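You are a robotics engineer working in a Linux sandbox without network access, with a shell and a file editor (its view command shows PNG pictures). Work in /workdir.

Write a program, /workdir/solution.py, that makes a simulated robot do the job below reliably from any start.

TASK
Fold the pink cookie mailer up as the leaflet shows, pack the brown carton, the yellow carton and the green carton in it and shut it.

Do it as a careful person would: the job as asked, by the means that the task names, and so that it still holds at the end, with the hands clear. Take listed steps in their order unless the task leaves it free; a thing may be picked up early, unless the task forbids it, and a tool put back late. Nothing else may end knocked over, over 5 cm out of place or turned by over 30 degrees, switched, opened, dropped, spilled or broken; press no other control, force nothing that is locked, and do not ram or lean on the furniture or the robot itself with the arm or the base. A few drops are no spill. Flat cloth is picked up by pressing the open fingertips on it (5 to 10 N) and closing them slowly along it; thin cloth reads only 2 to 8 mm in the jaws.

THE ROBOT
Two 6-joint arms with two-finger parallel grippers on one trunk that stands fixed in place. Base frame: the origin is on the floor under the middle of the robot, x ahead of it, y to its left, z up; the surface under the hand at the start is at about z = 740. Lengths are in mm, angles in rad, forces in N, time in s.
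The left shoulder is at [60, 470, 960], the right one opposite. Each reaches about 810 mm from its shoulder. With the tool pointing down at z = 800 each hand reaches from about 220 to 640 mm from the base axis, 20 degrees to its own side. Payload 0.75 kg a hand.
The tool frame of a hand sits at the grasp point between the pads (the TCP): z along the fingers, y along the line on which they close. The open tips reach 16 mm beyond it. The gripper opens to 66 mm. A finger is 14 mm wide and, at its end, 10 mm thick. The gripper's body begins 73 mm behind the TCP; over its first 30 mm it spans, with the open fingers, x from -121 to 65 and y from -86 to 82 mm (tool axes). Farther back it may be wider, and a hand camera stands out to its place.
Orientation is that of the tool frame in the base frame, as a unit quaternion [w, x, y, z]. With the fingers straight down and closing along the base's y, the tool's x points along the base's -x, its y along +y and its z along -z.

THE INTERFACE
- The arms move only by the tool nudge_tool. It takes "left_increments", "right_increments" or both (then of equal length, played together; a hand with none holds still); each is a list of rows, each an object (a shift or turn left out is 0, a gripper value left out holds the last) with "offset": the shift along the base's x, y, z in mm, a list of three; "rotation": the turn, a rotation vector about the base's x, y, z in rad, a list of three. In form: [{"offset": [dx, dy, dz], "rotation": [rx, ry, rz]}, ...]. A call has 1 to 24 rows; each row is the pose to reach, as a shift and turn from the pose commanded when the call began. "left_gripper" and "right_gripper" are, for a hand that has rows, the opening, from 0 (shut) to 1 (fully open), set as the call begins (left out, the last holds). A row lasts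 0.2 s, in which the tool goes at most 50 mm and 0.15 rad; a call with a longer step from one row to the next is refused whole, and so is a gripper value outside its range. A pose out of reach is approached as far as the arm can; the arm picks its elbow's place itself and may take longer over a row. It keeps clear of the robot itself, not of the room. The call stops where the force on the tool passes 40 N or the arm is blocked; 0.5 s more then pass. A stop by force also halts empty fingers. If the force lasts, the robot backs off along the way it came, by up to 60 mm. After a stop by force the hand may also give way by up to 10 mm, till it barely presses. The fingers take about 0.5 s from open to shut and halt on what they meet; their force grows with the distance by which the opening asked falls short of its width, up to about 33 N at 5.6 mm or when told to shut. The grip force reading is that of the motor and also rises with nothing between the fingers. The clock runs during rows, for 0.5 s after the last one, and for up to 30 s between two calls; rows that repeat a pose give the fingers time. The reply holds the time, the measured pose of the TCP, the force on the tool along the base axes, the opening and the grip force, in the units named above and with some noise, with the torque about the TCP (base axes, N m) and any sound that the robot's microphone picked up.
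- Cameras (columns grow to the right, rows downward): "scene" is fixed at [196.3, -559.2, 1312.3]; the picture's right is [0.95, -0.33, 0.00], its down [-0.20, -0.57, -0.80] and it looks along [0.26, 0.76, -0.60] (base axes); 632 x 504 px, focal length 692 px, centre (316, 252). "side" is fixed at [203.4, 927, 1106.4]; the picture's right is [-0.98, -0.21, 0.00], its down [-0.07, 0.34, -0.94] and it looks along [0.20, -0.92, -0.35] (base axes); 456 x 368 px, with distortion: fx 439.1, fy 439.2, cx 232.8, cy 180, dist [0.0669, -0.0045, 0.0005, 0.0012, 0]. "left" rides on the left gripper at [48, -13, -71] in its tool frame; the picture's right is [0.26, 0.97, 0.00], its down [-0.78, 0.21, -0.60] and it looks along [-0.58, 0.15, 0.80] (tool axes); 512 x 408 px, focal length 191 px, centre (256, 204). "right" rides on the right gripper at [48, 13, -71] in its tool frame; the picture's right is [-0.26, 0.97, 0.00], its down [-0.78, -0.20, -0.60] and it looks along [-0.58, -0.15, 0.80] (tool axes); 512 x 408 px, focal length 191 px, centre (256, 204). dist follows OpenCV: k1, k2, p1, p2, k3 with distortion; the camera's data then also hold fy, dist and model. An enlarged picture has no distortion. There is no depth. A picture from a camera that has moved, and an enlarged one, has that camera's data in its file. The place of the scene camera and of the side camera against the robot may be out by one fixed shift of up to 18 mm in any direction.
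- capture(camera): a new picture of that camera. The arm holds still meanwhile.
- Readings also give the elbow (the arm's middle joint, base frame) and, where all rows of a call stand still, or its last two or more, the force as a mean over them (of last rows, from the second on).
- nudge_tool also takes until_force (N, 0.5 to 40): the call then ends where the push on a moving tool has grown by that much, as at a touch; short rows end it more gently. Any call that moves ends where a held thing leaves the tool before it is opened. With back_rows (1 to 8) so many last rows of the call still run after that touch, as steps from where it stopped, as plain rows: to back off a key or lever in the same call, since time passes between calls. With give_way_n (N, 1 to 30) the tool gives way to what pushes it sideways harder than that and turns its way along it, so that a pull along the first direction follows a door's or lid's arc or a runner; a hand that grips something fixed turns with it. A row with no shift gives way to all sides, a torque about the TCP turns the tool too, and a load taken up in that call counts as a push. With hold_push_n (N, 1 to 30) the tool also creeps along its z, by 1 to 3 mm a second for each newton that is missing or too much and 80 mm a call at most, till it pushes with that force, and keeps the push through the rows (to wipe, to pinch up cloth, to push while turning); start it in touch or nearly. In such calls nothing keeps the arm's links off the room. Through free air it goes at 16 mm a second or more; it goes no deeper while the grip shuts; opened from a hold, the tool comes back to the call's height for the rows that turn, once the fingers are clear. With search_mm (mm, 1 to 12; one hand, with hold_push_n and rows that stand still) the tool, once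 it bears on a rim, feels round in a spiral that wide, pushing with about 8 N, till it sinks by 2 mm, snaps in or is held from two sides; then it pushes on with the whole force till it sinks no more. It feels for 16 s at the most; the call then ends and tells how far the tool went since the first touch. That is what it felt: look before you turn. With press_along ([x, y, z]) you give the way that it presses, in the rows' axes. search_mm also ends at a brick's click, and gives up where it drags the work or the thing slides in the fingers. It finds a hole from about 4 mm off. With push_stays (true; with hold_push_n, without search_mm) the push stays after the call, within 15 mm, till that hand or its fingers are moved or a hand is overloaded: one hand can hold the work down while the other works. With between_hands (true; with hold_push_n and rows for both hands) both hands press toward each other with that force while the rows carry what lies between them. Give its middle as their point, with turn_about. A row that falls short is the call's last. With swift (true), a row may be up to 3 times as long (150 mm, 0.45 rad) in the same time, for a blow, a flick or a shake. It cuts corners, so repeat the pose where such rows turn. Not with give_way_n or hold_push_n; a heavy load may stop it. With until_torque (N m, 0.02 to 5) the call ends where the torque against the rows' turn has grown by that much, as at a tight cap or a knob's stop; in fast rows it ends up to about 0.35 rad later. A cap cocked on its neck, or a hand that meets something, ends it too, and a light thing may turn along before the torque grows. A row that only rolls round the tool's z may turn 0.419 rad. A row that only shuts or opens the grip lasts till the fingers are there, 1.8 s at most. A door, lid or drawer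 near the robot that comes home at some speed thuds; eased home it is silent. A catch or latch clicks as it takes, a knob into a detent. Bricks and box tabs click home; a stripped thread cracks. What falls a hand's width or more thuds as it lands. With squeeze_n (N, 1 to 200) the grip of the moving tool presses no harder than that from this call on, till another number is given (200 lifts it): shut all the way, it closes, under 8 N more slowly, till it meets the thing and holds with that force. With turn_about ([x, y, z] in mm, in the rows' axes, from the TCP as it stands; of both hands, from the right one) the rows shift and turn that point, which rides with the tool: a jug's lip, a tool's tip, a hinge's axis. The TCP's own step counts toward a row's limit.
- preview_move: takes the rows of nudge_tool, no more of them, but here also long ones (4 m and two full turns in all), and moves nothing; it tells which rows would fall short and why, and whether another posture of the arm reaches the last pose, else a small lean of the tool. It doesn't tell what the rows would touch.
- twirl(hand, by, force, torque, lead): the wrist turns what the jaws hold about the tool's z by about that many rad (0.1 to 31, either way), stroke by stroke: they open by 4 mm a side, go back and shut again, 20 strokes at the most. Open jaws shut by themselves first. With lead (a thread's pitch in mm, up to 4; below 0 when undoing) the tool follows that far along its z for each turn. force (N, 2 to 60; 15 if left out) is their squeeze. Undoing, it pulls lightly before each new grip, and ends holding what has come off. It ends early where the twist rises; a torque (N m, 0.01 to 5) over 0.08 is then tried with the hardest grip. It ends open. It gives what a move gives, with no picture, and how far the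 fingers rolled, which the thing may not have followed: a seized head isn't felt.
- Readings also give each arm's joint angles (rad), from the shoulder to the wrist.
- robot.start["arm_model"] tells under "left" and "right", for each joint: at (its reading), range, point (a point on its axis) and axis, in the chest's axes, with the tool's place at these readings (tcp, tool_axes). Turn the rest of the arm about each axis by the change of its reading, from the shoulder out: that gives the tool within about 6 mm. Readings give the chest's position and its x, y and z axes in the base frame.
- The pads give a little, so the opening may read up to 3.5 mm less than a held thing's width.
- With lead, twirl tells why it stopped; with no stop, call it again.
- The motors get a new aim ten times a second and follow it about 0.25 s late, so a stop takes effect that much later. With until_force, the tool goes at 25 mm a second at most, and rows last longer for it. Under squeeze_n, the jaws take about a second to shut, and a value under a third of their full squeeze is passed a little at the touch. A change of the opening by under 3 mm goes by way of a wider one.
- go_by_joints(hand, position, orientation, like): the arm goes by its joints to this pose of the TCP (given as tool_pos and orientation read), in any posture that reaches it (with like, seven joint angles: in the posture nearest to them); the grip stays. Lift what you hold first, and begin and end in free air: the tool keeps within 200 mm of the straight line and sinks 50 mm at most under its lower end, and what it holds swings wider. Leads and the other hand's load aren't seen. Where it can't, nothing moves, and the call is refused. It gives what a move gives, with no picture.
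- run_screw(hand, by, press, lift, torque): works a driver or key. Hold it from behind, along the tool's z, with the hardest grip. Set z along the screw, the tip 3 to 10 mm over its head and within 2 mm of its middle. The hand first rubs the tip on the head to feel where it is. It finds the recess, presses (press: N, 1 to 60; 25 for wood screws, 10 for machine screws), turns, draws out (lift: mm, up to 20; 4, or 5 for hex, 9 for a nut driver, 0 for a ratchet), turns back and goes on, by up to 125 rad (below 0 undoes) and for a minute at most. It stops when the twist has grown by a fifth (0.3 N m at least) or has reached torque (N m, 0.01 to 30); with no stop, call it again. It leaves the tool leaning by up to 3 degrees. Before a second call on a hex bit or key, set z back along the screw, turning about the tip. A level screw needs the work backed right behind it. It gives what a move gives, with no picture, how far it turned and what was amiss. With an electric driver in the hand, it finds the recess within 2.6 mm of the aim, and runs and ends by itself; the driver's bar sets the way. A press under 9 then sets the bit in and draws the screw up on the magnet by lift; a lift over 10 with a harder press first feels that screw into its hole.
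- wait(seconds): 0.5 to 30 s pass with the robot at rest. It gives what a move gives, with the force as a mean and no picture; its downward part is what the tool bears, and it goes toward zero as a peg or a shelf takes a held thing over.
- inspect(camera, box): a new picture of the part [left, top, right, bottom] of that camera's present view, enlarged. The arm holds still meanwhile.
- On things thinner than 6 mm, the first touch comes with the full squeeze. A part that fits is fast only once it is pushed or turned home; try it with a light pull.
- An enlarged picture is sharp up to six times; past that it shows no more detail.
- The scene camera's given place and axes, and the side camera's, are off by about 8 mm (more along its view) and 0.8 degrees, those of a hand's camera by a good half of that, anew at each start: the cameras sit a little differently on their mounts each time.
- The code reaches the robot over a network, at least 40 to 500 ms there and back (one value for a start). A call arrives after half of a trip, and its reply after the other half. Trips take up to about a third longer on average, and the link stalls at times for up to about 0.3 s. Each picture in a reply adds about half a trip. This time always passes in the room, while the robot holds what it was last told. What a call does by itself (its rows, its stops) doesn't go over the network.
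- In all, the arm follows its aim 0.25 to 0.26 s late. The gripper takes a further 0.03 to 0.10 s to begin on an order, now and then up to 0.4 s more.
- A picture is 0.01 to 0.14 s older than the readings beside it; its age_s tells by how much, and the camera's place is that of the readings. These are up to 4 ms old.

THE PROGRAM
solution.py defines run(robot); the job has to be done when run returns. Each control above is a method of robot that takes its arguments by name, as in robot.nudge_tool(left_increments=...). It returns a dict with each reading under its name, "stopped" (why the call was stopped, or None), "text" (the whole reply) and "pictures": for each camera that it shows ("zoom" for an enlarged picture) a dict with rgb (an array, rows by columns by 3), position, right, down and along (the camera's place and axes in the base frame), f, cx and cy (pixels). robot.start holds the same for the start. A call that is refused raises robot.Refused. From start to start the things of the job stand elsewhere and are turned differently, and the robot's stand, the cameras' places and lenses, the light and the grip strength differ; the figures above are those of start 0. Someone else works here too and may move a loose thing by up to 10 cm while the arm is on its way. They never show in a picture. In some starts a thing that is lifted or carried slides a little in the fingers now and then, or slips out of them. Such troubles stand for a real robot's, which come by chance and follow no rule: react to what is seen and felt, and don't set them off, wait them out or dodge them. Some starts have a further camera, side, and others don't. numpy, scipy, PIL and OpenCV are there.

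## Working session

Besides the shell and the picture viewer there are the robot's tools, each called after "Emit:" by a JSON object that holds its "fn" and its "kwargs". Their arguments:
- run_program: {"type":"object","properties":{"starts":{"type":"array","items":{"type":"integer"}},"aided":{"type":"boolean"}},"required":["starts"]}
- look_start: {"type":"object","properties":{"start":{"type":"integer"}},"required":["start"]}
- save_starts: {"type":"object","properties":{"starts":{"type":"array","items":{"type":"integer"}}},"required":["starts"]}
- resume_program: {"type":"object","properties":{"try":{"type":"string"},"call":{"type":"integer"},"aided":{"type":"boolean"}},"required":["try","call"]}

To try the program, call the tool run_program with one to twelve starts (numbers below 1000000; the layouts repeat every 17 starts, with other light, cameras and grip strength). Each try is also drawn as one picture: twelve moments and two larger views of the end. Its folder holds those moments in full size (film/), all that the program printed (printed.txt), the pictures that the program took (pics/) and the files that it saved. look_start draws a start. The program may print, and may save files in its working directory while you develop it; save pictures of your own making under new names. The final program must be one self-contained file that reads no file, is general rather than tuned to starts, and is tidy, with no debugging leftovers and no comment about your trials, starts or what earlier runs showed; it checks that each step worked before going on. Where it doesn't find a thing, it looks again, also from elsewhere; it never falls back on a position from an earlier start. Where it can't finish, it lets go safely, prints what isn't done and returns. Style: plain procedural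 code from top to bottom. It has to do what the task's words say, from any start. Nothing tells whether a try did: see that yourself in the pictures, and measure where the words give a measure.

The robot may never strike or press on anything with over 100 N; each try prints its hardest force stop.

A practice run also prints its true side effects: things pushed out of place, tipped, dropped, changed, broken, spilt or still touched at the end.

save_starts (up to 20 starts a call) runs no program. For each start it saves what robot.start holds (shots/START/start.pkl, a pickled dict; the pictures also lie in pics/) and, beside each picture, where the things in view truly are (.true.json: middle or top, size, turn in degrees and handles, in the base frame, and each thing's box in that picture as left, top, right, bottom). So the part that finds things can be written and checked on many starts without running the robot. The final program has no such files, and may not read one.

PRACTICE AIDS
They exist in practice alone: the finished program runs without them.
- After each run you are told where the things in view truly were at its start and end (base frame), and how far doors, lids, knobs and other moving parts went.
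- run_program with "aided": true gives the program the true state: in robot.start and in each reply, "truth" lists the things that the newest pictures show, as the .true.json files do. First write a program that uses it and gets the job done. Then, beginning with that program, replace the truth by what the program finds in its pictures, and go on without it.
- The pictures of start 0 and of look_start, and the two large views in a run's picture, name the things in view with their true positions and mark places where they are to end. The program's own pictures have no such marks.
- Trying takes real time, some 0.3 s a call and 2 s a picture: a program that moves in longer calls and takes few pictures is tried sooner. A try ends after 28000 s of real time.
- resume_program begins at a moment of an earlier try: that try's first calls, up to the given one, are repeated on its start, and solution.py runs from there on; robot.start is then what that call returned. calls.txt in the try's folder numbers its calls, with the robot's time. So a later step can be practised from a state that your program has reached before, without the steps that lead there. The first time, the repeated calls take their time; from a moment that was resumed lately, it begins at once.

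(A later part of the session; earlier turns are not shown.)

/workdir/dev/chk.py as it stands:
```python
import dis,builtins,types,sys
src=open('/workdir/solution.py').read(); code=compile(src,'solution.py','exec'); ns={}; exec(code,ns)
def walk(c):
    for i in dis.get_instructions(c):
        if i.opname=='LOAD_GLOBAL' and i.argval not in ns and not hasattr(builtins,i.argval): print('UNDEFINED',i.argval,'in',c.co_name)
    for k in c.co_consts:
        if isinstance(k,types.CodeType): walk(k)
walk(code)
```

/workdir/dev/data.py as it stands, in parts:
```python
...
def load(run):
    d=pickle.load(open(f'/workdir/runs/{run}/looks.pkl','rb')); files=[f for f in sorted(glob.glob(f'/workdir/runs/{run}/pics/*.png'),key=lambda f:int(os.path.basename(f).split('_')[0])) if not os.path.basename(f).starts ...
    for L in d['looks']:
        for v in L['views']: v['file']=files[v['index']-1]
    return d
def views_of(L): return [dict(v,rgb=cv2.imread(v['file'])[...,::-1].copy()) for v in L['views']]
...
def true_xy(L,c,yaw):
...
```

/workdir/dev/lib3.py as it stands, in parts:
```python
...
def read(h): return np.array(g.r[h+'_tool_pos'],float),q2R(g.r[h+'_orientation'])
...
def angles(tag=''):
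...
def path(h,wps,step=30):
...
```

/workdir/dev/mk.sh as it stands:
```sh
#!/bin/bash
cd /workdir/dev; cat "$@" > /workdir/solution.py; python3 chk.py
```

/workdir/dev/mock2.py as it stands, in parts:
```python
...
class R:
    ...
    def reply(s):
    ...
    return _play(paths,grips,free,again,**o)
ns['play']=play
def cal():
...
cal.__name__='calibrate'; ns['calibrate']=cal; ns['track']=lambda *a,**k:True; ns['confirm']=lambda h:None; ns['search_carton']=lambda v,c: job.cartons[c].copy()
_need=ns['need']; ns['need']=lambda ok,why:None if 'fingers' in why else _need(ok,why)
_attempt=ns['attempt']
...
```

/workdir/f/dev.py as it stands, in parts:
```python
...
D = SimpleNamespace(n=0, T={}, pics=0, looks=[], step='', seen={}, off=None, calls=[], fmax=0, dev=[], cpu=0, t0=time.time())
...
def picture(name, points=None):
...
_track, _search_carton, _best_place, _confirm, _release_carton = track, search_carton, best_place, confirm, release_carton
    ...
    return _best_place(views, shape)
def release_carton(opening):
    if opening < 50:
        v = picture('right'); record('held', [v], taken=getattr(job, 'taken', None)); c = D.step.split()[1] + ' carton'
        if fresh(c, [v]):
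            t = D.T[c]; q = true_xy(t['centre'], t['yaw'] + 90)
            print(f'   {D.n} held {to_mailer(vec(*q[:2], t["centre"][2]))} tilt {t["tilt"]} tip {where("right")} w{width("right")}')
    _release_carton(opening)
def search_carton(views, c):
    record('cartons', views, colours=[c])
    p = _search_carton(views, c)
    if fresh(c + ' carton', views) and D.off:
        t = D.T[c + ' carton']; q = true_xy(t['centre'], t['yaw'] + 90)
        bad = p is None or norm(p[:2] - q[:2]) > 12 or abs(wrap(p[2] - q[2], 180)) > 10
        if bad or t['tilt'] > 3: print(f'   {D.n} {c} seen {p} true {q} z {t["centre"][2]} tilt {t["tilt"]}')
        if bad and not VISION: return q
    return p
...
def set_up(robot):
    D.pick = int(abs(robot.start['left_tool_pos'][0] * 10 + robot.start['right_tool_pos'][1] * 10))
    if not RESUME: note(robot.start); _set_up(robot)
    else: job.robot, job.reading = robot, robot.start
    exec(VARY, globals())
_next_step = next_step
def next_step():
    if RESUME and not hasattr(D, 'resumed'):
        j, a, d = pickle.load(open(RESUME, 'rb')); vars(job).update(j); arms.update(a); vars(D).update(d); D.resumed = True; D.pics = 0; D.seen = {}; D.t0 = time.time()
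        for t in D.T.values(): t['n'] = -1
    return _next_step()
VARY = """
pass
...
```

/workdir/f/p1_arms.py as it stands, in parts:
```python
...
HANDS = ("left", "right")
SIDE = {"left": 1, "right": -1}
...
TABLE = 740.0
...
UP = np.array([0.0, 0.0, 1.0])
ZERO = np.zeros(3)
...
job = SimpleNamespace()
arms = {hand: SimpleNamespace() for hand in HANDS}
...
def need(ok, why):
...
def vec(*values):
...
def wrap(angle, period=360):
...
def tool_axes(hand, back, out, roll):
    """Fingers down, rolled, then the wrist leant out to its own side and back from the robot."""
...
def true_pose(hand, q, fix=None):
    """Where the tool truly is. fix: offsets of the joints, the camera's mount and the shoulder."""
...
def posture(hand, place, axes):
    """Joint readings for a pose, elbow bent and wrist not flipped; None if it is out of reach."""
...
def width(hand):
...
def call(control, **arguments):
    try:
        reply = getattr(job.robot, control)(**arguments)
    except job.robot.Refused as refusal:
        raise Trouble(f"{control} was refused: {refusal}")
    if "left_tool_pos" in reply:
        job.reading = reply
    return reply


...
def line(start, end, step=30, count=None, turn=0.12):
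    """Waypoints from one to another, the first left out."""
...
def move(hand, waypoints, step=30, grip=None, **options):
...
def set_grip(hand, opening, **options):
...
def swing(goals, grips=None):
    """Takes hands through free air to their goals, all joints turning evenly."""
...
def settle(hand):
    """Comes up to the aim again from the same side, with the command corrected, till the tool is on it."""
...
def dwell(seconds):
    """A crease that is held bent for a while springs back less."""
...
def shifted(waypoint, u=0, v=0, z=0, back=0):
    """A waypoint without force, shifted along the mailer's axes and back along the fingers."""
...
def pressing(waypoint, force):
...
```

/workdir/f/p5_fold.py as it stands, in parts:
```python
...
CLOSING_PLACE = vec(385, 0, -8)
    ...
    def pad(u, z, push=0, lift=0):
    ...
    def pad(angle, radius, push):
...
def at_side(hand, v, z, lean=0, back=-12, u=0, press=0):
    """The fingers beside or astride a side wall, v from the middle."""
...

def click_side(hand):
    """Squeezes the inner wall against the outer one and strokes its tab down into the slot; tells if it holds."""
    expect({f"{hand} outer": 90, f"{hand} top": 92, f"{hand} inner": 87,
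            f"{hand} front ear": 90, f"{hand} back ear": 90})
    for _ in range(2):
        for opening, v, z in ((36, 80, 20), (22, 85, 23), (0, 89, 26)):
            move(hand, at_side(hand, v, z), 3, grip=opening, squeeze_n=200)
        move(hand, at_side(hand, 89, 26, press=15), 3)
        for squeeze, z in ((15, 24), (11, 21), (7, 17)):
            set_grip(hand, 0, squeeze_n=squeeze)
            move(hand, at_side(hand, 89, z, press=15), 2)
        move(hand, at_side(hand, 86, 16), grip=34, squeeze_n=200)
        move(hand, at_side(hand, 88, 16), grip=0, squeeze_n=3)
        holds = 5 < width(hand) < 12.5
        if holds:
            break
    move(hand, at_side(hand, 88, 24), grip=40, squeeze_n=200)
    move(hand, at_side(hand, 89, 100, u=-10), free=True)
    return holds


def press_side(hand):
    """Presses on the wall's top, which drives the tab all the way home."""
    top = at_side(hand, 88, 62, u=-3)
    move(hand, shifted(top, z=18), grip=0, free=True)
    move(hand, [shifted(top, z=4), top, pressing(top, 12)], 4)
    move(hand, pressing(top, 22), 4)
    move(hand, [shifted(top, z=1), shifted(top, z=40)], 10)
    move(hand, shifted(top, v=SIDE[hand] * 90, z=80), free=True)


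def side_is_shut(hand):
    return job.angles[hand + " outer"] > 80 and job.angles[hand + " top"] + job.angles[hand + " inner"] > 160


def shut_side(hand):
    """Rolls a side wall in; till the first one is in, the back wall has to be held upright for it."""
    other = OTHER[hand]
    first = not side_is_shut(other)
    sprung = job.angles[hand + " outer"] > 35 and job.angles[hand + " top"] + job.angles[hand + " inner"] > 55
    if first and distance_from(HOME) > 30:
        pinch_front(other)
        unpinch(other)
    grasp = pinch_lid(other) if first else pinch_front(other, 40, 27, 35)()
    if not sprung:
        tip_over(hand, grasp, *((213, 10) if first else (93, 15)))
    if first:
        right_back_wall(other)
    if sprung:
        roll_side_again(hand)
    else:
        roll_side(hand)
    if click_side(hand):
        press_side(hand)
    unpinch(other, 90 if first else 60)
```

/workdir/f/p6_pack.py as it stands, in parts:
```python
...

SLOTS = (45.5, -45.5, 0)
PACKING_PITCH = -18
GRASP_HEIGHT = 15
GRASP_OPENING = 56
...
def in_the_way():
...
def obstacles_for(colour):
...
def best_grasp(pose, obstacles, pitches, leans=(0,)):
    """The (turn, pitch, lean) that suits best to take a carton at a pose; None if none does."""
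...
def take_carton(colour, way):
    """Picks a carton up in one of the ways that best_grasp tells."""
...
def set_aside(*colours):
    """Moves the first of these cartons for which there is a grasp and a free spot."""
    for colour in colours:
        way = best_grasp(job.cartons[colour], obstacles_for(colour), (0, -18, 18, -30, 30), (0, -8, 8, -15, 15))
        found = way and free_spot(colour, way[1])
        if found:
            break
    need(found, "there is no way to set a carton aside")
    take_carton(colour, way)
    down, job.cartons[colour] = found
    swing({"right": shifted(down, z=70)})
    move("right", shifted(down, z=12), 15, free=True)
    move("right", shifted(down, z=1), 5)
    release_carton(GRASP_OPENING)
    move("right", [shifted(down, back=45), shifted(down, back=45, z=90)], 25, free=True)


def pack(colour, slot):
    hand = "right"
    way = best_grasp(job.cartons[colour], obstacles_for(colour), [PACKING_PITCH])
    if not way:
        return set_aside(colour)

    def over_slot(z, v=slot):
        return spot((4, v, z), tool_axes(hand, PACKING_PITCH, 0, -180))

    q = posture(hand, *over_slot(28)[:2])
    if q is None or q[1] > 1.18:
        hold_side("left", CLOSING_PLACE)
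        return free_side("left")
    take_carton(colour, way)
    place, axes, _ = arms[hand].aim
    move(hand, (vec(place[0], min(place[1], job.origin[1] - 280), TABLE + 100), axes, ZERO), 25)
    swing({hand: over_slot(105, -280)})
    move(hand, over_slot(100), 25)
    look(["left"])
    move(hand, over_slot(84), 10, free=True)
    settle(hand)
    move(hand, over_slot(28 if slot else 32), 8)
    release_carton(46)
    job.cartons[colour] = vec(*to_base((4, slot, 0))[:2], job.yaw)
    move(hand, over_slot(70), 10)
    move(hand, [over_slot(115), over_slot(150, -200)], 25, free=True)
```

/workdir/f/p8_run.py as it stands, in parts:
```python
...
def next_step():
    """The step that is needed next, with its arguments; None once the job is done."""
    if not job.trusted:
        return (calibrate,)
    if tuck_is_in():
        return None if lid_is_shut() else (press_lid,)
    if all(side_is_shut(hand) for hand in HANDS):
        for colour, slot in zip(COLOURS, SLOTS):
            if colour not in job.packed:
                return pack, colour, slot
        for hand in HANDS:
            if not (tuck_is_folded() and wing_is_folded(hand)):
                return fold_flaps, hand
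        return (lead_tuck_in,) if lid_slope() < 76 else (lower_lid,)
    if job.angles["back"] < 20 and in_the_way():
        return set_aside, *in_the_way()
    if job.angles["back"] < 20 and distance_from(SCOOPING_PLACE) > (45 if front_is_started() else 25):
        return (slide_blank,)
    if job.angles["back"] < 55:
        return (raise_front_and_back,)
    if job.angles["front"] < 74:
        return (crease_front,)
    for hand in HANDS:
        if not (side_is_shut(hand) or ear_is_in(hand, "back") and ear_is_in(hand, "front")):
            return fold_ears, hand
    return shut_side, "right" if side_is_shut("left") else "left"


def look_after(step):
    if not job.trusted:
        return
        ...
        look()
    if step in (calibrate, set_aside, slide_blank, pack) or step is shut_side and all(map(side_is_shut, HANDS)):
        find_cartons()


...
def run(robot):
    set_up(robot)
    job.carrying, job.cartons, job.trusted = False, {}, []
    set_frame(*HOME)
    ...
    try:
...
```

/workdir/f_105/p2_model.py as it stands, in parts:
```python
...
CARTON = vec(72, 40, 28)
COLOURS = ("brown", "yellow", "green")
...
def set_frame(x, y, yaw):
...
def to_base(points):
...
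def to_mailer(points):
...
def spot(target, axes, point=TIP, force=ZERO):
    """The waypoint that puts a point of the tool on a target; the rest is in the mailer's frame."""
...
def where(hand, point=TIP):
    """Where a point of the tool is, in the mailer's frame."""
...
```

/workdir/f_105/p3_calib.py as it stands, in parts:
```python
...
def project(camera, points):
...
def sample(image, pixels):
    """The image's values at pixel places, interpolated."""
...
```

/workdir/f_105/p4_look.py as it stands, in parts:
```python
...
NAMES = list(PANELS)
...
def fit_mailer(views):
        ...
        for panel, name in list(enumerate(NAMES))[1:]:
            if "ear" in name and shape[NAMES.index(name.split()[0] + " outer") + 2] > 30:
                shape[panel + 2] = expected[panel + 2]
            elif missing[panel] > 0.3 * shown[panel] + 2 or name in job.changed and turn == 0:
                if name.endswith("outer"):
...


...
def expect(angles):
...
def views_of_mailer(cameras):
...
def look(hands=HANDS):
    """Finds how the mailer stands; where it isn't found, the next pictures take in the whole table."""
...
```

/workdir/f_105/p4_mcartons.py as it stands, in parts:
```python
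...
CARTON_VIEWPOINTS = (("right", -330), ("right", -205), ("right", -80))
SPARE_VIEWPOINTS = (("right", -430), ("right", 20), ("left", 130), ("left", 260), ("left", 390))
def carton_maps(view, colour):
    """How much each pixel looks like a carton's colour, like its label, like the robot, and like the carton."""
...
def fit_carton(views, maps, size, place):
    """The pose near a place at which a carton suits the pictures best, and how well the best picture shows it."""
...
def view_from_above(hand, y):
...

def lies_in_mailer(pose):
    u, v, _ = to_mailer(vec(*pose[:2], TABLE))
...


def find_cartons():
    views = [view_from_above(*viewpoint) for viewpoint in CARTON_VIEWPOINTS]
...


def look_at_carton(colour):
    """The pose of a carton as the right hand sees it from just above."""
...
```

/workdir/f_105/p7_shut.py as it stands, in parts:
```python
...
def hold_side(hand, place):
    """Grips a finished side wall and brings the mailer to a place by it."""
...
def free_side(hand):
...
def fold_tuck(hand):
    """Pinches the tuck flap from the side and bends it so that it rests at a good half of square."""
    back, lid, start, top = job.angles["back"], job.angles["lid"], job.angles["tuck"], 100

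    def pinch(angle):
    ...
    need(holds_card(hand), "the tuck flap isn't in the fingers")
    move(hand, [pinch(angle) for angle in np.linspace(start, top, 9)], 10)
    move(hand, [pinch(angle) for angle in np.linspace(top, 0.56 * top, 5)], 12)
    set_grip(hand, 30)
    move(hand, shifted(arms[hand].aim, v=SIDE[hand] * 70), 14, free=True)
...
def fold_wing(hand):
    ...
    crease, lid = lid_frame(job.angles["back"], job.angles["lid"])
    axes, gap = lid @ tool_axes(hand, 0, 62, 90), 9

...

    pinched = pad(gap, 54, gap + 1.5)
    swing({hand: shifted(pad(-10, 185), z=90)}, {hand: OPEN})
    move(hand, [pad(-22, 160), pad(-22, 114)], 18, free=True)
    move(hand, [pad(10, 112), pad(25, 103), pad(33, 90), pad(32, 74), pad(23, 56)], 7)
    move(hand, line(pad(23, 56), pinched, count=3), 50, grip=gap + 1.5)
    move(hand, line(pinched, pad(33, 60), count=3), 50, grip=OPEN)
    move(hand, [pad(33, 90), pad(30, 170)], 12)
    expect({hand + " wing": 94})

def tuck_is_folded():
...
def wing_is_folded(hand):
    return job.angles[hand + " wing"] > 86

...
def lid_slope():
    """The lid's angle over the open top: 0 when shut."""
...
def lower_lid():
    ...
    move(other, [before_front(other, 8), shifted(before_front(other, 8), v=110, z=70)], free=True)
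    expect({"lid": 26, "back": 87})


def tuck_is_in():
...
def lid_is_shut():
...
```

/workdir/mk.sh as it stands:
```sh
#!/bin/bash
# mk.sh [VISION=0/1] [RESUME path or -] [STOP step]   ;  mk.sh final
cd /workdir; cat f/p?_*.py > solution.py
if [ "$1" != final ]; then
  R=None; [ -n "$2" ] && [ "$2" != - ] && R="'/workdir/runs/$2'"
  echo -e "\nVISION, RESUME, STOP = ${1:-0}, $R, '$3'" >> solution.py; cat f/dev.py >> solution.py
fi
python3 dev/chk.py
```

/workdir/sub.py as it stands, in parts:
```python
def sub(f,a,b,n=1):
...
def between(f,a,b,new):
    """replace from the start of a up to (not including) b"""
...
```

```bash
cd /workdir && python3 - <<'E'
import re
s=open('dev/data.py').read()
s=s.replace("    for L in d['looks']:\n        for v in L['views']: v['file']=files[v['index']-1]","    k=int(d['looks'][0]['n']>100)\n    for L in d['looks']:\n        for v in L['views']: v['file']=files[v['index']-1+k]")
open('dev/data.py','w').write(s)
E
sed -n '/^def picture/,/^def [a-z_]*(.*):$/p' f/p3_calib.py | head -40; grep -n "^def " f/p3_calib.py | tr '\n' ' '; cat > /tmp/t3.py <<'E'
import sys; sys.path.insert(0,'/workdir/dev')
from data import *
d=load(sys.argv[1]); arms.update(d['arms'])
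for L in d['looks']:
    if L['kind']=='track' and L['step'].startswith(('pack','fold_flaps')) and len(L['views'])==4:
        set_frame(*L['frame']); V=[v for v in views_of(L) if v['name'] in HANDS]; m=L['T']['pink cookie mailer']; set_frame(*true_xy(L,m['centre'],m['yaw']+90)); out=[]
        for c in COLOURS:
            t0=time.time(); p=search_carton(V,c); t=L['T'][c+' carton']; q=true_xy(L,t['centre'],t['yaw']+90)
            maps=[carton_maps(v,c) for v in V]; sc=fit_carton(V,maps,CARTON,q[:2])
            out.append(f"{c} {None if p is None else np.r_[to_mailer(vec(*p[:2],0))[:2],wrap(p[2]-job.yaw,180)].round()} true {np.r_[to_mailer(vec(*q[:2],0))[:2],wrap(q[2]-job.yaw,180)].round()} {sc[0]:.2f}")
        print(L['n'],*out)
    if L['kind']=='held':
        v=views_of(L)[0]; q,pos,ax,cs=L['taken']; c=L['step'].split()[1]
        v['position']=pos; v['right'],v['down'],v['along']=ax
        sc,p=fit_carton([v],[carton_maps(v,c)],CARTON,cs[c][:2]); tip=true_pose('right',q) if 0 else None
        print('held',L['n'],c,round(sc,2),p,cs[c])
E
python3 /tmp/t3.py 107_start8
```

```text
def picture(name, points=None):
    """A new picture, enlarged around the points if any are given; None if they aren't in view."""
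    camera = camera_now(name)
    if points is None:
        reply = call("capture", camera=name)
    else:
        size = np.array(camera["rgb"].shape[1::-1])
        pixels = project(camera, points)
        low, high = np.clip(pixels.min(0), 0, size), np.clip(pixels.max(0), 0, size)
        if (high - low).min() < 12:
            return None
        half = size * np.clip(((high - low) / size).max(), 1 / 6, 1) / 2
        middle = np.clip((low + high) / 2, half, size - half)
        reply = call("inspect", camera=name, box=[int(x) for x in (*(middle - half), *(middle + half))])
    shot = next(iter(reply["pictures"].values()))
    camera = camera_now(name)
    return dict(placed(shot, camera["position"], camera_axes(camera)), name=name)


def pinkness(rgb):
3:def camera_axes(camera): 7:def placed(camera, position, axes): 11:def hand_camera(hand, q, camera, fix): 18:def project(camera, points): 24:def in_view(camera, pixels, margin=3): 29:def sample(image, pixels): 36:def camera_now(name): 42:def picture(name, points=None): 61:def pinkness(rgb): 66:def robot_mask(view): 74:def edge_normals(view, points, along, outward): 83:def strongest_fall(image, pixels, normals, span): 97:def table_grid(step): 102:def search_blank(views): 125:def rim_hits(view, axes, origin, span): 136:def fit_blank(view, doubt): 180:def finger_hits(hand, view): 217:def calibration_pose(hand, out, back, roll, chance): 237:def set_fixes(*fixes): 243:def fit_fixes(sights): 264:def parked(hand): 268:def fixed_cameras(): 272:def fixed_views_of_blank(): 277:def find_blank(): 293:def gather_sights(hand): 321:def calibrate(): held 435 brown 0.72 [ 355.7 -254.6    0. ] [ 354.4 -252.6    0. ]
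443 brown [13. 42. -1.] true [ 7. 44.  2.] 0.82 yellow [ 117. -271.   -3.] true [ 112. -271.    0.] 0.67 green None true [ 189. -272.    1.] 0.00
held 468 yellow 0.8 [ 483.3 -251.    -1. ] [ 488. -251.   -1.]
476 brown [12. 49.  5.] true [ 9. 45.  1.] 0.85 yellow [ 12. -39.  -1.] true [  5. -39.  -1.] 0.50 green None true [ 185. -269.    0.] 0.00
held 504 green 0.76 [ 561.1 -253.1    0. ] [ 567.1 -254.4   -3. ]
512 brown [  9. -41.  -1.] true [ 9. 46.  1.] 0.72 yellow [ 16. -32.  12.] true [  6. -41.  -1.] 0.51 green [13.  4. -1.] true [ 8. -0. -2.] 0.52
556 brown [13. 41. -2.] true [ 8. 45.  1.] 0.66 yellow [ 16. -33.  10.] true [  5. -41.  -1.] 0.47 green [12.  2.  7.] true [ 7. -1. -2.] 0.49
585 brown [11. 45. -1.] true [ 8. 47.  1.] 0.68 yellow [ 10. -37.  -0.] true [  7. -41.  -1.] 0.41 green [11. -0. -0.] true [ 8.  1. -2.] 0.48
612 brown [12. 43.  3.] true [ 7. 44.  1.] 0.38 yellow None true [  6. -43.  -1.] 0.35 green None true [ 7. -0. -1.] 0.33
617 brown None true [ 7. 44.  1.] 0.28 yellow None true [  6. -43.  -1.] 0.29 green None true [ 7. -0. -1.] 0.30
630 brown [12. 47.  1.] true [ 6. 47.  0.] 0.32 yellow None true [  5. -41.  -2.] 0.17 green None true [ 6.  2. -3.] 0.20
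635 brown None true [ 6. 47.  0.] 0.24 yellow None true [  5. -41.  -2.] 0.13 green None true [ 6.  2. -3.] 0.18
```

```bash
cd /workdir && cat > /tmp/t4.py <<'E'
import sys; sys.path.insert(0,'/workdir/dev')
from data import *
for run in sys.argv[1:]:
  d=load(run); arms.update(d['arms'])
  for L in d['looks']:
    if L['kind']=='track' and L['step'].startswith(('pack','shut_side right')) and len(L['views'])==4:
        V=[v for v in views_of(L) if v['name'] in HANDS]; set_frame(*L['frame']); m=L['T']['pink cookie mailer']; set_frame(*true_xy(L,m['centre'],m['yaw']+90)); out=[]
        for c,slot in zip(COLOURS,SLOTS):
            top=to_base(list(itertools.product(np.linspace(-26,34,16),slot*0.95+np.linspace(-12,12,7),[31])))
            out.append(c+' '+' '.join('%.2f/%.2f'%tuple(sample(carton_maps(v,c),project(v,top))[:,:2].mean(0)) for v in V))
        print(run,L['n'],*out,sep=' | ')
E
python3 /tmp/t4.py 107_start8
```

```text
107_start8 | 407 | brown 0.00/0.00 0.00/0.00 | yellow 0.00/0.00 0.00/0.00 | green 0.00/0.00 0.00/0.00
107_start8 | 443 | brown 0.51/0.31 0.51/0.36 | yellow 0.00/0.00 0.00/0.00 | green 0.00/0.00 0.00/0.00
107_start8 | 476 | brown 0.55/0.28 0.53/0.31 | yellow 0.54/0.37 0.51/0.37 | green 0.00/0.00 0.00/0.00
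107_start8 | 512 | brown 0.57/0.32 0.53/0.31 | yellow 0.55/0.34 0.50/0.38 | green 0.57/0.31 0.52/0.39
```

```bash
cd /workdir && python3 - <<'E'
from sub import *
sub('p1_arms.py','''        job.reading = reply
    return reply''','''        job.reading = reply
        job.clicks += "click" in reply["text"]
    return reply''')
sub('p1_arms.py','''    job.robot, job.reading = robot, robot.start
''','''    job.robot, job.reading, job.clicks = robot, robot.start, 0
''')
between('p5_fold.py','def click_side(hand):','def shut_side(hand):','''def click_side(hand):
    """Squeezes the inner wall against the outer one and strokes its tab down into the slot."""
    clicks = job.clicks
    expect({f"{hand} outer": 90, f"{hand} top": 90, f"{hand} inner": 90,
            f"{hand} front ear": 90, f"{hand} back ear": 90})
    for _ in range(2):
        for opening, v, z in ((36, 80, 20), (22, 85, 23), (0, 89, 26)):
            move(hand, at_side(hand, v, z), 3, grip=opening, squeeze_n=200)
        move(hand, at_side(hand, 89, 26, press=15), 3)
        for squeeze, z in ((15, 24), (11, 21), (7, 18)):
            set_grip(hand, 0, squeeze_n=squeeze)
            move(hand, at_side(hand, 89, z, press=15), 2)
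        move(hand, at_side(hand, 87, 18), grip=34, squeeze_n=200)
        if job.clicks > clicks:
            break
    move(hand, at_side(hand, 89, 100, u=-10), free=True)


def press_side(hand):
    """Presses on the wall's top, which drives the tab all the way home."""
    top = at_side(hand, 88, 62, u=-3)
    move(hand, shifted(top, z=18), grip=0, free=True)
    move(hand, [shifted(top, z=4), top, pressing(top, 12)], 4)
    move(hand, pressing(top, 22), 4)
    move(hand, [shifted(top, z=1), shifted(top, z=40)], 10)
    move(hand, shifted(top, v=SIDE[hand] * 90, z=80), free=True)


def side_is_shut(hand):
    """A side wall whose tab doesn't hold springs far out."""
    return job.angles[hand + " outer"] > 78


''')
sub('p5_fold.py','''    if click_side(hand):
        press_side(hand)
''','''    click_side(hand)
    press_side(hand)
''')
sub('p4_look.py','''            if "ear" in name and shape[NAMES.index(name.split()[0] + " outer") + 2] > 30:
                shape[panel + 2] = expected[panel + 2]
''','''            side, _, part = name.partition(" ")
            outer = shape[NAMES.index(side + " outer") + 2] if part else 0
            if part in ("top", "inner", "front ear", "back ear") and outer > 78:
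                shape[panel + 2] = 90
            elif "ear" in part and outer > 30:
                shape[panel + 2] = expected[panel + 2]
''')
between('p4_mcartons.py','def find_cartons():','def look_at_carton(','''def lies_in_slot(views, colour):
    top = to_base(list(itertools.product(np.linspace(-26, 34, 16), SLOTS[colour] + np.linspace(-12, 12, 7), [31])))
    return np.mean([sample(carton_maps(view, colour), project(view, top))[:, 0] for view in views]) > 0.2


def find_packed():
    """Notes which cartons the hands see in their slots."""
    views = views_of_mailer(HANDS)
    job.packed = [colour for colour in COLOURS if lies_in_slot(views, colour)]
    job.cartons.update({colour: vec(*to_base((4, SLOTS[colour], 0))[:2], job.yaw) for colour in job.packed})


def find_cartons():
    """Finds the cartons that aren't packed yet."""
    unseen = [colour for colour in COLOURS if colour not in job.packed]
    for viewpoints in [CARTON_VIEWPOINTS] + [[viewpoint] for viewpoint in SPARE_VIEWPOINTS]:
        if unseen:
            views = [view_from_above(*viewpoint) for viewpoint in viewpoints]
            views += [picture(name) for name in job.trusted if name not in HANDS and len(viewpoints) == 1]
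            poses = {colour: search_carton(views, colour) for colour in unseen}
            job.cartons.update({colour: pose for colour, pose in poses.items() if pose is not None})
            unseen = [colour for colour in unseen if poses[colour] is None]
    need(not unseen, f"the {' and the '.join(unseen)} carton isn't to be seen")


def slide_in_hand(colour):
    """How far the carton that the right hand holds level has slid along u in the fingers."""
    view, tip = picture("right"), where("right")
    view["position"] = view["position"] - (tip[2] - GRASP_HEIGHT) * UP
    score, pose = fit_carton([view], [carton_maps(view, colour)], CARTON, to_base(tip)[:2])
    return to_mailer(vec(*pose[:2], TABLE))[0] - tip[0] if score > 0.45 else 0


''')
between('p4_mcartons.py','def lies_in_mailer(pose):','def lies_in_slot(','')
sub('p6_pack.py','SLOTS = (45.5, -45.5, 0)','SLOTS = {"brown": 45, "yellow": -45, "green": 0}')
between('p6_pack.py','def pack(colour, slot):','ZZZZ','') if 0 else None
s=open('f/p6_pack.py').read()
s=s[:s.index('def pack(colour, slot):')]+'''def pack(colour):
    hand, slot = "right", SLOTS[colour]
    way = best_grasp(job.cartons[colour], obstacles_for(colour), [PACKING_PITCH])
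    if not way:
        return set_aside(colour)

    def over(u, v, z):
        return spot((u, v, z), tool_axes(hand, PACKING_PITCH, 0, -180))

    q = posture(hand, *over(4, slot, 28)[:2])
    if q is None or q[1] > 1.18:
        hold_side("left", CLOSING_PLACE)
        return free_side("left")
    take_carton(colour, way)
    place, axes, _ = arms[hand].aim
    move(hand, (vec(place[0], min(place[1], job.origin[1] - 280), TABLE + 100), axes, ZERO), 25)
    swing({hand: over(4, -280, 105)})
    move(hand, over(4, slot, 100), 25)
    look(["left"])
    u, depth = np.clip(3 - slide_in_hand(colour), -12, 9), 28 if slot else 32
    move(hand, over(u, slot, 84), 10, free=True)
    settle(hand)
    for v in [slot] if slot else [0, -4, 4, -8, 8, 0]:
        move(hand, [over(u, v, 54), over(u, v, depth)], 8)
        if where(hand)[2] < 40:
            break
        move(hand, over(u, v, 54), 8)
    v -= 3 * np.sign(slot)
    release_carton(45, over(u, v, depth))
    move(hand, over(u, v, 70), 10)
    move(hand, [over(4, v, 115), over(4, -200, 150)], 25, free=True)
'''
open('f/p6_pack.py','w').write(s)
sub('p6_pack.py','''def release_carton(opening):
    need(width("right") > 23, "the carton has slipped from the fingers")
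    job.carrying = False
    set_grip("right", opening, squeeze_n=200)
''','''def release_carton(opening, waypoint):
    need(width("right") > 23, "the carton has slipped from the fingers")
    job.carrying = False
    move("right", waypoint, grip=opening, squeeze_n=200)
''')
sub('p6_pack.py','release_carton(GRASP_OPENING)','release_carton(GRASP_OPENING, shifted(down, z=1))')
sub('dev.py','def release_carton(opening):','def release_carton(opening, waypoint):')
sub('dev.py','_release_carton(opening)','_release_carton(opening, waypoint)')
sub('dev.py','''tip {where("right")} w{width("right")}')''','''tip {where("right")} w{width("right")} slide {D.slide:.0f}')''')
sub('dev.py','def search_carton(views, c):','''_slide = slide_in_hand
def slide_in_hand(c):
    D.slide = _slide(c); return D.slide
def search_carton(views, c):''')
sub('p7_shut.py','''    move(hand, [pinch(angle) for angle in np.linspace(start, top, 9)], 10)
''','''    move(hand, [pinch(angle) for angle in np.linspace(start, top, 9)], 10)
    dwell(3)
''')
sub('p7_shut.py','''job.angles["tuck"], 100''','''job.angles["tuck"], 102''')
sub('p7_shut.py','''tool_axes(hand, 0, 62, 90), 9''','''tool_axes(hand, 0, 62, 90), 7.5''')
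sub('p7_shut.py','pinched = pad(gap, 54, gap + 1.5)','pinched = pad(gap, 52, gap + 1.5)')
sub('p7_shut.py','''grip=gap + 1.5)
''','''grip=gap + 1.5)
    dwell(3)
''')
sub('p7_shut.py','pad(32, 74), pad(23, 56)], 7)','pad(32, 74), pad(23, 54)], 7)')
sub('p7_shut.py','line(pad(23, 56), pinched','line(pad(23, 54), pinched')
sub('p7_shut.py','''hand + " wing": 94''','''hand + " wing": 96''')
sub('p7_shut.py','''job.angles[hand + " wing"] > 86''','''job.angles[hand + " wing"] > 90''')
sub('p7_shut.py','''    expect({"lid": 26, "back": 87})''','''    expect({"lid": 26, "back": 87})
    job.lowered = True''')
between('p8_run.py','    if tuck_is_in():','    if job.angles["back"] < 20 and in_the_way():','''    if job.lowered and tuck_is_in():
        return None if lid_is_shut() else (press_lid,)
    if job.lowered:
        return (lead_tuck_in,) if lid_slope() < 76 else (lower_lid,)
    if all(side_is_shut(hand) for hand in HANDS):
        for colour in COLOURS:
            if colour not in job.packed:
                return pack, colour
        for hand in HANDS:
            if not (tuck_is_folded() and wing_is_folded(hand)):
                return fold_flaps, hand
        return (lower_lid,)
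''')
sub('p8_run.py','''    if step in (calibrate, set_aside, slide_blank, pack) or step is shut_side and all(map(side_is_shut, HANDS)):
        find_cartons()
''','''    if step is pack:
        find_packed()
    if step in (calibrate, set_aside, slide_blank, pack) or step is shut_side and all(map(side_is_shut, HANDS)):
        find_cartons()
''')
sub('p8_run.py','job.carrying, job.cartons, job.trusted = False, {}, []','job.carrying, job.lowered, job.cartons, job.packed, job.trusted = False, False, {}, [], []')
sub('dev.py','''        for t in D.T.values(): t['n'] = -1
''','''        for t in D.T.values(): t['n'] = -1
        job.clicks = 0; job.lowered = getattr(job, 'lowered', False); exec(FIXUP, globals())
''')
sub('dev.py','VARY = """','FIXUP = "job.packed = list(COLOURS)"\nVARY = """')
E
cat >> dev/mock2.py <<'E'
E
sed -i "s/^_need=ns\['need'\]/ns['slide_in_hand']=lambda c:0; _pk=ns['release_carton']\ndef rel(o,w):\n    _pk(o,w)\n    if o<50: DONE.append(COLOURS[len(DONE)])\nDONE=[]; ns['release_carton']=rel; ns['lies_in_slot']=lambda v,c: c in DONE\n_need=ns['need']/" dev/mock2.py
sed -i "s/^ns\['play'\]=play/ns['play']=play; ns['picture']=lambda *a:{'x':1}/" dev/mock2.py; timeout 500 python3 dev/mock2.py 8 2>&1 | tail -42 | cut -c1-200
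```

```text
      crease_front:1592 l:plate-r:rail 11@1/11
297 fold_ears ('left',) 
   fr fold_ear:1617<fold_ears:1633 l:plate-leaflet 10@7/8
      fold_ear:1618<fold_ears:1633 l:plate-leaflet 10@0/22
348 fold_ears ('right',) 
400 shut_side ('left',) 
485 shut_side ('right',) 
   fr pinch_front:1410<shut_side:1774 l:finger-Ltop 2@5/6 l:finger-Linner 2@5/6
      roll_side:1714<shut_side:1782 l:cam-r:rail 11@11/15 l:cam-r:plate 11@13/15
      click_side:1740<shut_side:1783 l:cam-r:plate 15@0/3
572 pack ('brown',) 
   REACH pack:1923 right 6 8 [1.13, 1.13, 0.63, -0.3, 1.26, -1.94]
619 pack ('yellow',) 
665 pack ('green',) 
      release_carton:1866<pack:1928 r:tip-brown 1@0/1 r:tip-yellow 1@0/1
700 fold_flaps ('left',) 
   fr fold_tuck:1984<fold_flaps:2019 l:tip-tuck -5@0/6
   fr fold_wing:1999<fold_flaps:2022 l:finger-Lwing 2@8/9
      fold_wing:2001<fold_flaps:2022 l:rail-Lwing 1@2/3
765 fold_flaps ('right',) 
   fr fold_wing:1999<fold_flaps:2022 r:finger-Rwing 2@8/9
      fold_wing:2001<fold_flaps:2022 r:rail-Rwing 1@2/3
808 lower_lid () 
   fr lower_lid:2056 l:finger-front -4@0/1 l:tip-front 0@0/1
      lower_lid:2058 r:body-tuck -18@18/19 r:rail-tuck -13@18/19 r:rail-lid -12@18/19 r:cam-Rwing -9@18/19
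      lower_lid:2059 r:rail-tuck -13@2/18 r:body-tuck -12@0/18 r:cam-Rwing -7@0/18 r:rail-lid -6@0/18
833 lead_tuck_in () 
   fr lead_tuck_in:2090 r:finger-lid -4@3/4 r:finger-back -4@3/4 r:tip-back -2@3/4 r:rail-lid -1@3/4
      lead_tuck_in:2097 r:rail-lid -1@0/5 r:rail-Rwing 0@0/5
      lead_tuck_in:2097 r:rail-lid -1@0/5 r:rail-Rwing 0@0/5
      lead_tuck_in:2097 r:rail-lid -1@0/2 r:rail-Rwing 0@0/2
      lead_tuck_in:2097 r:rail-lid -1@0/2 r:rail-Rwing 0@0/2
      lead_tuck_in:2097 r:rail-lid -1@0/2 r:rail-Rwing 0@0/2 l:rail-tuck 0@0/2
      lead_tuck_in:2097 r:rail-lid -1@0/3 r:rail-Rwing 0@0/3
      lead_tuck_in:2097 r:rail-lid -1@0/3 r:rail-Rwing 0@0/3
      lead_tuck_in:2102 r:rail-lid -1@5/6 r:rail-Rwing 0@5/6
864 press_lid () 
      press_lid:2123 l:rail-lid -5@10/11 l:rail-tuck -1@10/11 l:rail-Lwing 0@10/11
      press_lid:2124 l:rail-lid -6@1/2 l:rail-tuck -1@1/2 l:rail-Lwing -1@1/2
      press_lid:2125 l:rail-lid -5@0/11 l:rail-tuck -0@0/11 l:rail-Lwing 0@0/11
The mailer is folded, packed and shut.
mock time 885 s, calls 394, pics 9
```

```bash
cd /workdir && ./mk.sh 0 107_start8/state_518.pkl && sed -n '516,519p' runs/107_start8/calls.txt
```

```text
516 913.6 s capture
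517 915.1 s nudge_tool
518 915.1 s capture
519 925.4 s nudge_tool
```

Emit:
{"fn": "resume_program", "kwargs": {"try": "107_start8", "call": 518, "aided": true}}

```text
start 8: the program ran to its end; ended at 1079 s after 102 calls; force stops 2, the hardest at 44 N; side effects: none; picture: runs/108_start8/film.png
truly, at the start (base frame, mm): pink cookie mailer middle [377.0, 93.0, 741.0], turned -64.0 degrees; brown carton middle [342.0, -130.0, 754.0], turned 79.0 degrees; pink cookie mailer inside top [380.0, 95.0, 743.0], turned -64.0 degrees; yellow carton middle [573.0, -59.0, 754.0], turned -37.0 degrees; green carton middle [549.0, -219.0, 754.0], turned -20.0 degrees; pink cookie mailer front wall middle [305.0, 59.0, 741.0], turned to 0.0 degrees (shut 90.0, open 0.0); pink cookie mailer left front ear middle [257.0, 160.0, 741.0], turned to -0.0 degrees (shut 90.0, open 0.0); pink cookie mailer left outer wall middle [323.0, 204.0, 741.0], turned to -0.0 degrees (shut 90.0, open 0.0); pink cookie mailer back wall middle [449.0, 129.0, 741.0], turned to -0.0 degrees (shut 90.0, open 0.0); pink cookie mailer left wall top middle [309.0, 233.0, 741.0], turned to -0.0 degrees (shut 90.0, open 0.0); pink cookie mailer right front ear middle [355.0, -42.0, 741.0], turned to -0.0 degrees (shut 90.0, open 0.0); pink cookie mailer left back ear middle [399.0, 229.0, 741.0], turned to 0.0 degrees (shut 90.0, open 0.0); pink cookie mailer right outer wall middle [430.0, -17.0, 741.0], turned to -0.0 degrees (shut 90.0, open 0.0); pink cookie mailer left inner wall middle [296.0, 261.0, 741.0], turned to -0.0 degrees (shut 90.0, open 0.0); pink cookie mailer right back ear middle [497.0, 27.0, 741.0], turned to 0.0 degrees (shut 90.0, open 0.0); pink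 cookie mailer right wall top middle [444.0, -46.0, 741.0], turned to -0.0 degrees (shut 90.0, open 0.0)
truly, at the end (base frame, mm): pink cookie mailer middle [426.0, -20.0, 741.0], turned -98.0 degrees; brown carton middle [350.0, -247.0, 754.0], turned 90.0 degrees; pink cookie mailer inside top [430.0, -21.0, 743.0], turned -98.0 degrees; yellow carton middle [482.0, -245.0, 754.0], turned -90.0 degrees; green carton middle [559.0, -246.0, 754.0], turned -89.0 degrees; pink cookie mailer tuck flap middle [417.0, -19.0, 893.0], turned to 56.9 degrees (shut 90.0, open 0.0); pink cookie mailer right lid wing middle [448.0, -127.0, 844.0], turned to 0.0 degrees (shut 90.0, open 0.0); pink cookie mailer left lid wing middle [455.0, 56.0, 836.0], turned to 98.5 degrees (shut 90.0, open 0.0); pink cookie mailer right wall top middle [413.0, -109.0, 800.0], turned to 80.1 degrees (shut 90.0, open 0.0); pink cookie mailer lid middle [463.0, -25.0, 844.0], turned to 32.6 degrees (shut 90.0, open 0.0); pink cookie mailer left wall top middle [438.0, 69.0, 800.0], turned to 81.6 degrees (shut 90.0, open 0.0); pink cookie mailer right inner wall middle [414.0, -106.0, 772.0], turned to 99.1 degrees (shut 90.0, open 0.0); pink cookie mailer right outer wall middle [413.0, -113.0, 771.0], turned to 89.6 degrees (shut 90.0, open 0.0); pink cookie mailer right back ear middle [445.0, -114.0, 772.0], turned to 89.4 degrees (shut 90.0, open 0.0); pink cookie mailer left inner wall middle [438.0, 66.0, 772.0], turned to 97.6 degrees (shut 90.0, open 0.0); pink cookie mailer left outer wall middle [439.0, 73.0, 771.0], turned to 89.6 degrees (shut 90.0, open 0.0)
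truly, parts that move: pink cookie mailer front wall turns from 90 (shut) to 0 (open) degrees: 0 at the start, 0 to 91.3 on the way, 91.2 at the end; pink cookie mailer left front ear turns from 90 (shut) to 0 (open) degrees: -0 at the start, -0 to 90.1 on the way, 89.5 at the end; pink cookie mailer left outer wall turns from 90 (shut) to 0 (open) degrees: -0 at the start, -0 to 90.4 on the way, 89.6 at the end; pink cookie mailer back wall turns from 90 (shut) to 0 (open) degrees: -0 at the start, -0 to 89.3 on the way, 82.6 at the end; pink cookie mailer left wall top turns from 90 (shut) to 0 (open) degrees: -0 at the start, -0 to 98.4 on the way, 81.6 at the end; pink cookie mailer right front ear turns from 90 (shut) to 0 (open) degrees: -0 at the start, -0 to 93.8 on the way, 89.5 at the end; pink cookie mailer left back ear turns from 90 (shut) to 0 (open) degrees: 0 at the start, 0 to 90.1 on the way, 89.5 at the end; pink cookie mailer right outer wall turns from 90 (shut) to 0 (open) degrees: -0 at the start, -0 to 90.6 on the way, 89.6 at the end
518 t922 rt=82 ri=100 [379  18   0] > fold_flaps left
fold_flaps: the side wall isn't in the fingers
   536 track False
   541 track True lt 91/82
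541 t949 lid=36 lt=91 li=89 rt=88 ri=88 [422 105   0] > fold_flaps left
   556 track True rt 90/81 ri 89/100
584 t1028 lid=26 tuck=52 lw=103 lt=85 li=94 rt=84 ri=94 [383   2   1] > fold_flaps right
fold_flaps: the side wall isn't in the fingers
   602 track False
   607 track True li 84/98 rw 29/0 FIX
607 t1059 lid=32 tuck=58 lw=99 li=84 rt=87 ri=90 [428   0 -11] > fold_flaps right
fold_flaps: the mailer has been moved
620 t1078 lt=88 li=90 [435 -23  -9] > fold_flaps right
END 620 t1078 real 00:45+321 pics 38 cpu 51 | front=91 back=84 lid=30 tuck=60 lfe=90 lbe=90 lw=101 lo=90 lt=88 li=90 rfe=90 rbe=90 ro=90 rt=87 ri=90 [435.5 -23.4  -8.8]
```

```bash
cd /workdir; cat runs/108_start8/trace.txt | grep -v "look:\|regain\|view_from\|hold_side\|free_side" | cut -c1-215 | sed 's/<fold_flaps:[0-9]*//' | grep -A70 "==== lower_lid" | head -90
```

```text
(no output)
```

```bash
cd /workdir && cat runs/108_start8/trace.txt | cut -c1-330 | sed 's/<fold_flaps:[0-9]*//' | head -24; grep -A14 "==== fold_flaps right" runs/108_start8/trace.txt | cut -c1-330 | head -16; sed -n '505,522p' runs/108_start8/calls.txt
```

```text
==== fold_flaps left
519 t926 hold_side:1940 r tip[ -27.4 -189.8  150.8] err[ 16.9 -29.7  23.5] F[ 3.9  4.3 -1.2] w35.7 
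520 t927 hold_side:1941 r tip[ -18.  -123.3  127.8] err[ 16.2 -33.2  20.6] F[-3.6 -4.7 -1.1] w35.7 
523 t929 hold_side:1943 r tip[ -11.3 -120.6   89.5] err[ 17.3 -30.5  21.8] F[1.3 1.2 1.6] w35.7 
524 t931 settle:382<hold_side:1944 r tip[ -25.9 -104.8   72.4] err[  2.7 -14.7   4.8] F[-1.8 -1.3  1.8] w35.7 
525 t932 settle:382<hold_side:1944 r tip[ -28.6 -104.9   70.2] err[  0.  -14.9   2.6] F[0.9 1.3 1.8] w35.7 
526 t934 hold_side:1945 r tip[ -25.  -106.8   38.9] err[ -0.5 -16.6   0.9] F[-2.8 -3.2  1.3] w35.7 
527 t935 hold_side:1946 r tip[ -26.  -115.1   31.4] err[ -1.3 -24.6  -6.5] F[-1.9 -1.6  0.8] w0.0 
528 t935 let_go:2140 l tip[-61.  323.5 246.2] err[-1.5  1.1  0.2] F[ 0.9 -0.8 -0.1] w65.8 
529 t936 let_go:2140 r tip[ -21.  -108.3   41.9] err[  3.5 -18.1   3.9] F[-1.  -1.6 -2.8] w22.0 
530 t938 let_go:2142 r tip[ -29.5 -105.6   92.6] err[  1.9 -15.5   5.2] F[-0.6 -0.8 -2. ] w22.0 
531 t940 let_go:2143 r tip[ -28.3 -168.   240. ] err[  3.2 -17.8   3.9] F[ 0.1 -0.3 -2.5] w22.0 
532 t944 look:1185<look_after:2182 l tip[-49.5 104.  218. ] err[-1.5 -2.5 -1.8] F[-1.4  3.1  0.1] w65.8 r tip[ -47.3 -120.4  225.9] err[  1.1 -15.6   6.3] F[3.  5.  0.8] w66.2 
      true [420.8 104.5   0. ]
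      TRUE front=91 lid=35 lfe=90 lo=90 lt=82 li=98 rfe=90 rt=82
      front=91 back=83 lid=34 lfe=90 lbe=90 lo=92 lt=89 li=90 rfe=90 rbe=90 ro=89 rt=88 ri=91 [422.9 105.4   0.4]
537 t949 look:1185<look_after:2182 l tip[-45.8 106.1 219.3] err[ 1.4 -0.9 -0.6] F[ 4.5 -2.8 -0.2] w65.8 r tip[ -47.4 -123.5  223.4] err[  1.7 -19.    3.8] F[-2.9 -4.6 -2. ] w66.2 
      true [420.8 104.5   0. ]
      TRUE lid=35 lfe=90 lbe=90 lo=90 lt=82 li=98 rfe=90 ro=90 rt=82 ri=97
      front=90 back=82 lid=36 lfe=90 lbe=90 lo=90 lt=91 li=89 rfe=90 rbe=90 ro=90 rt=88 ri=88 [421.7 104.5   0.5]
==== fold_flaps left
542 t955 hold_side:1940 r tip[ -41.3 -177.9  131.6] err[  2.9 -17.7   4.3] F[-4.7 -6.3 -1.1] w36.4 
543 t956 hold_side:1941 r tip[ -31.7 -109.3  110.9] err[  2.6 -19.1   3.6] F[-5.  -6.9 -0.8] w36.4 
546 t958 hold_side:1943 r tip[ -24.8 -107.7   72.1] err[  3.9 -17.5   4.5] F[0.5 1.3 2.3] w36.4 
==== fold_flaps right
585 t1035 hold_side:1940<fold_flaps:2017 l tip[-44.3 160.  128.7] err[-0.6  0.2  1.4] F[-3.3  4.6 -0.9] w36.2 
586 t1036 hold_side:1941<fold_flaps:2017 l tip[-34.3  91.6 110. ] err[-0.6  1.7  2.7] F[-2.5  3.9 -0.2] w36.2 
589 t1038 hold_side:1943<fold_flaps:2017 l tip[-26.6  88.9  71.7] err[ 1.5 -0.9  3.9] F[ 0.3 -1.4  2.5] w36.2 
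590 t1040 settle:382<hold_side:1944 l tip[-29.6  90.8  66.2] err[-1.5  1.  -1.5] F[-0.3  0.4  3.8] w36.2 
591 t1041 settle:382<hold_side:1944 l tip[-27.5  88.2  69. ] err[ 0.6 -1.4  1.2] F[ 0.2 -1.4  2.2] w36.2 
592 t1042 hold_side:1945<fold_flaps:2017 l tip[-23.4  89.2  37.4] err[ 0.5 -0.5 -0.6] F[-0.5 -1.1  3. ] w36.2 
593 t1044 hold_side:1946<fold_flaps:2017 l tip[-25.8  94.5  28.5] err[-1.7  4.5 -9.5] F[ 0.9 -1.4  1.7] w0.0 
594 t1045 let_go:2140 l tip[-20.6  89.   38.3] err[ 3.3 -0.8  0.2] F[-0.5  2.1 -1.6] w21.8 
595 t1046 let_go:2142 l tip[-31.1  88.4  86.5] err[-0.2 -1.4 -1. ] F[-0.5  0.8 -2.9] w21.8 
596 t1049 let_go:2143 l tip[-31.  150.2 234.6] err[-0.   0.4 -1.5] F[-1.5  0.4 -2.7] w21.8 
597 t1050 let_go:2140 r tip[ -48.1 -122.7  227.6] err[  3.4 -18.4   7.9] F[ 1.5  1.7 -0.8] w65.6 
598 t1054 look:1185<look_after:2182 l tip[-46.1 105.5 219.9] err[ 0.3 -1.9  0.1] F[ 4.2 -3.8  0.4] w66.1 r tip[ -46.4 -120.9  223.4] err[  3.6 -16.9   3.8] F[-3.1 -2.5 -1.6] w65.6 
      true [426.1   1.4 -11. ]
      TRUE front=91 lid=35 tuck=58 lfe=90 lw=99 lo=90 lt=82 li=98 ro=90 rt=80 ri=99
--
505 907.0 s nudge_tool
506 908.4 s nudge_tool
507 911.2 s nudge_tool
508 915.6 s nudge_tool
509 915.7 s inspect
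510 915.8 s inspect
511 915.9 s inspect
512 916.0 s inspect
513 919.4 s nudge_tool
514 919.5 s capture
515 920.9 s nudge_tool
516 921.0 s capture
517 922.4 s nudge_tool
518 922.5 s capture
519 925.8 s nudge_tool
520 927.0 s nudge_tool
521 927.1 s inspect
522 927.2 s inspect
```

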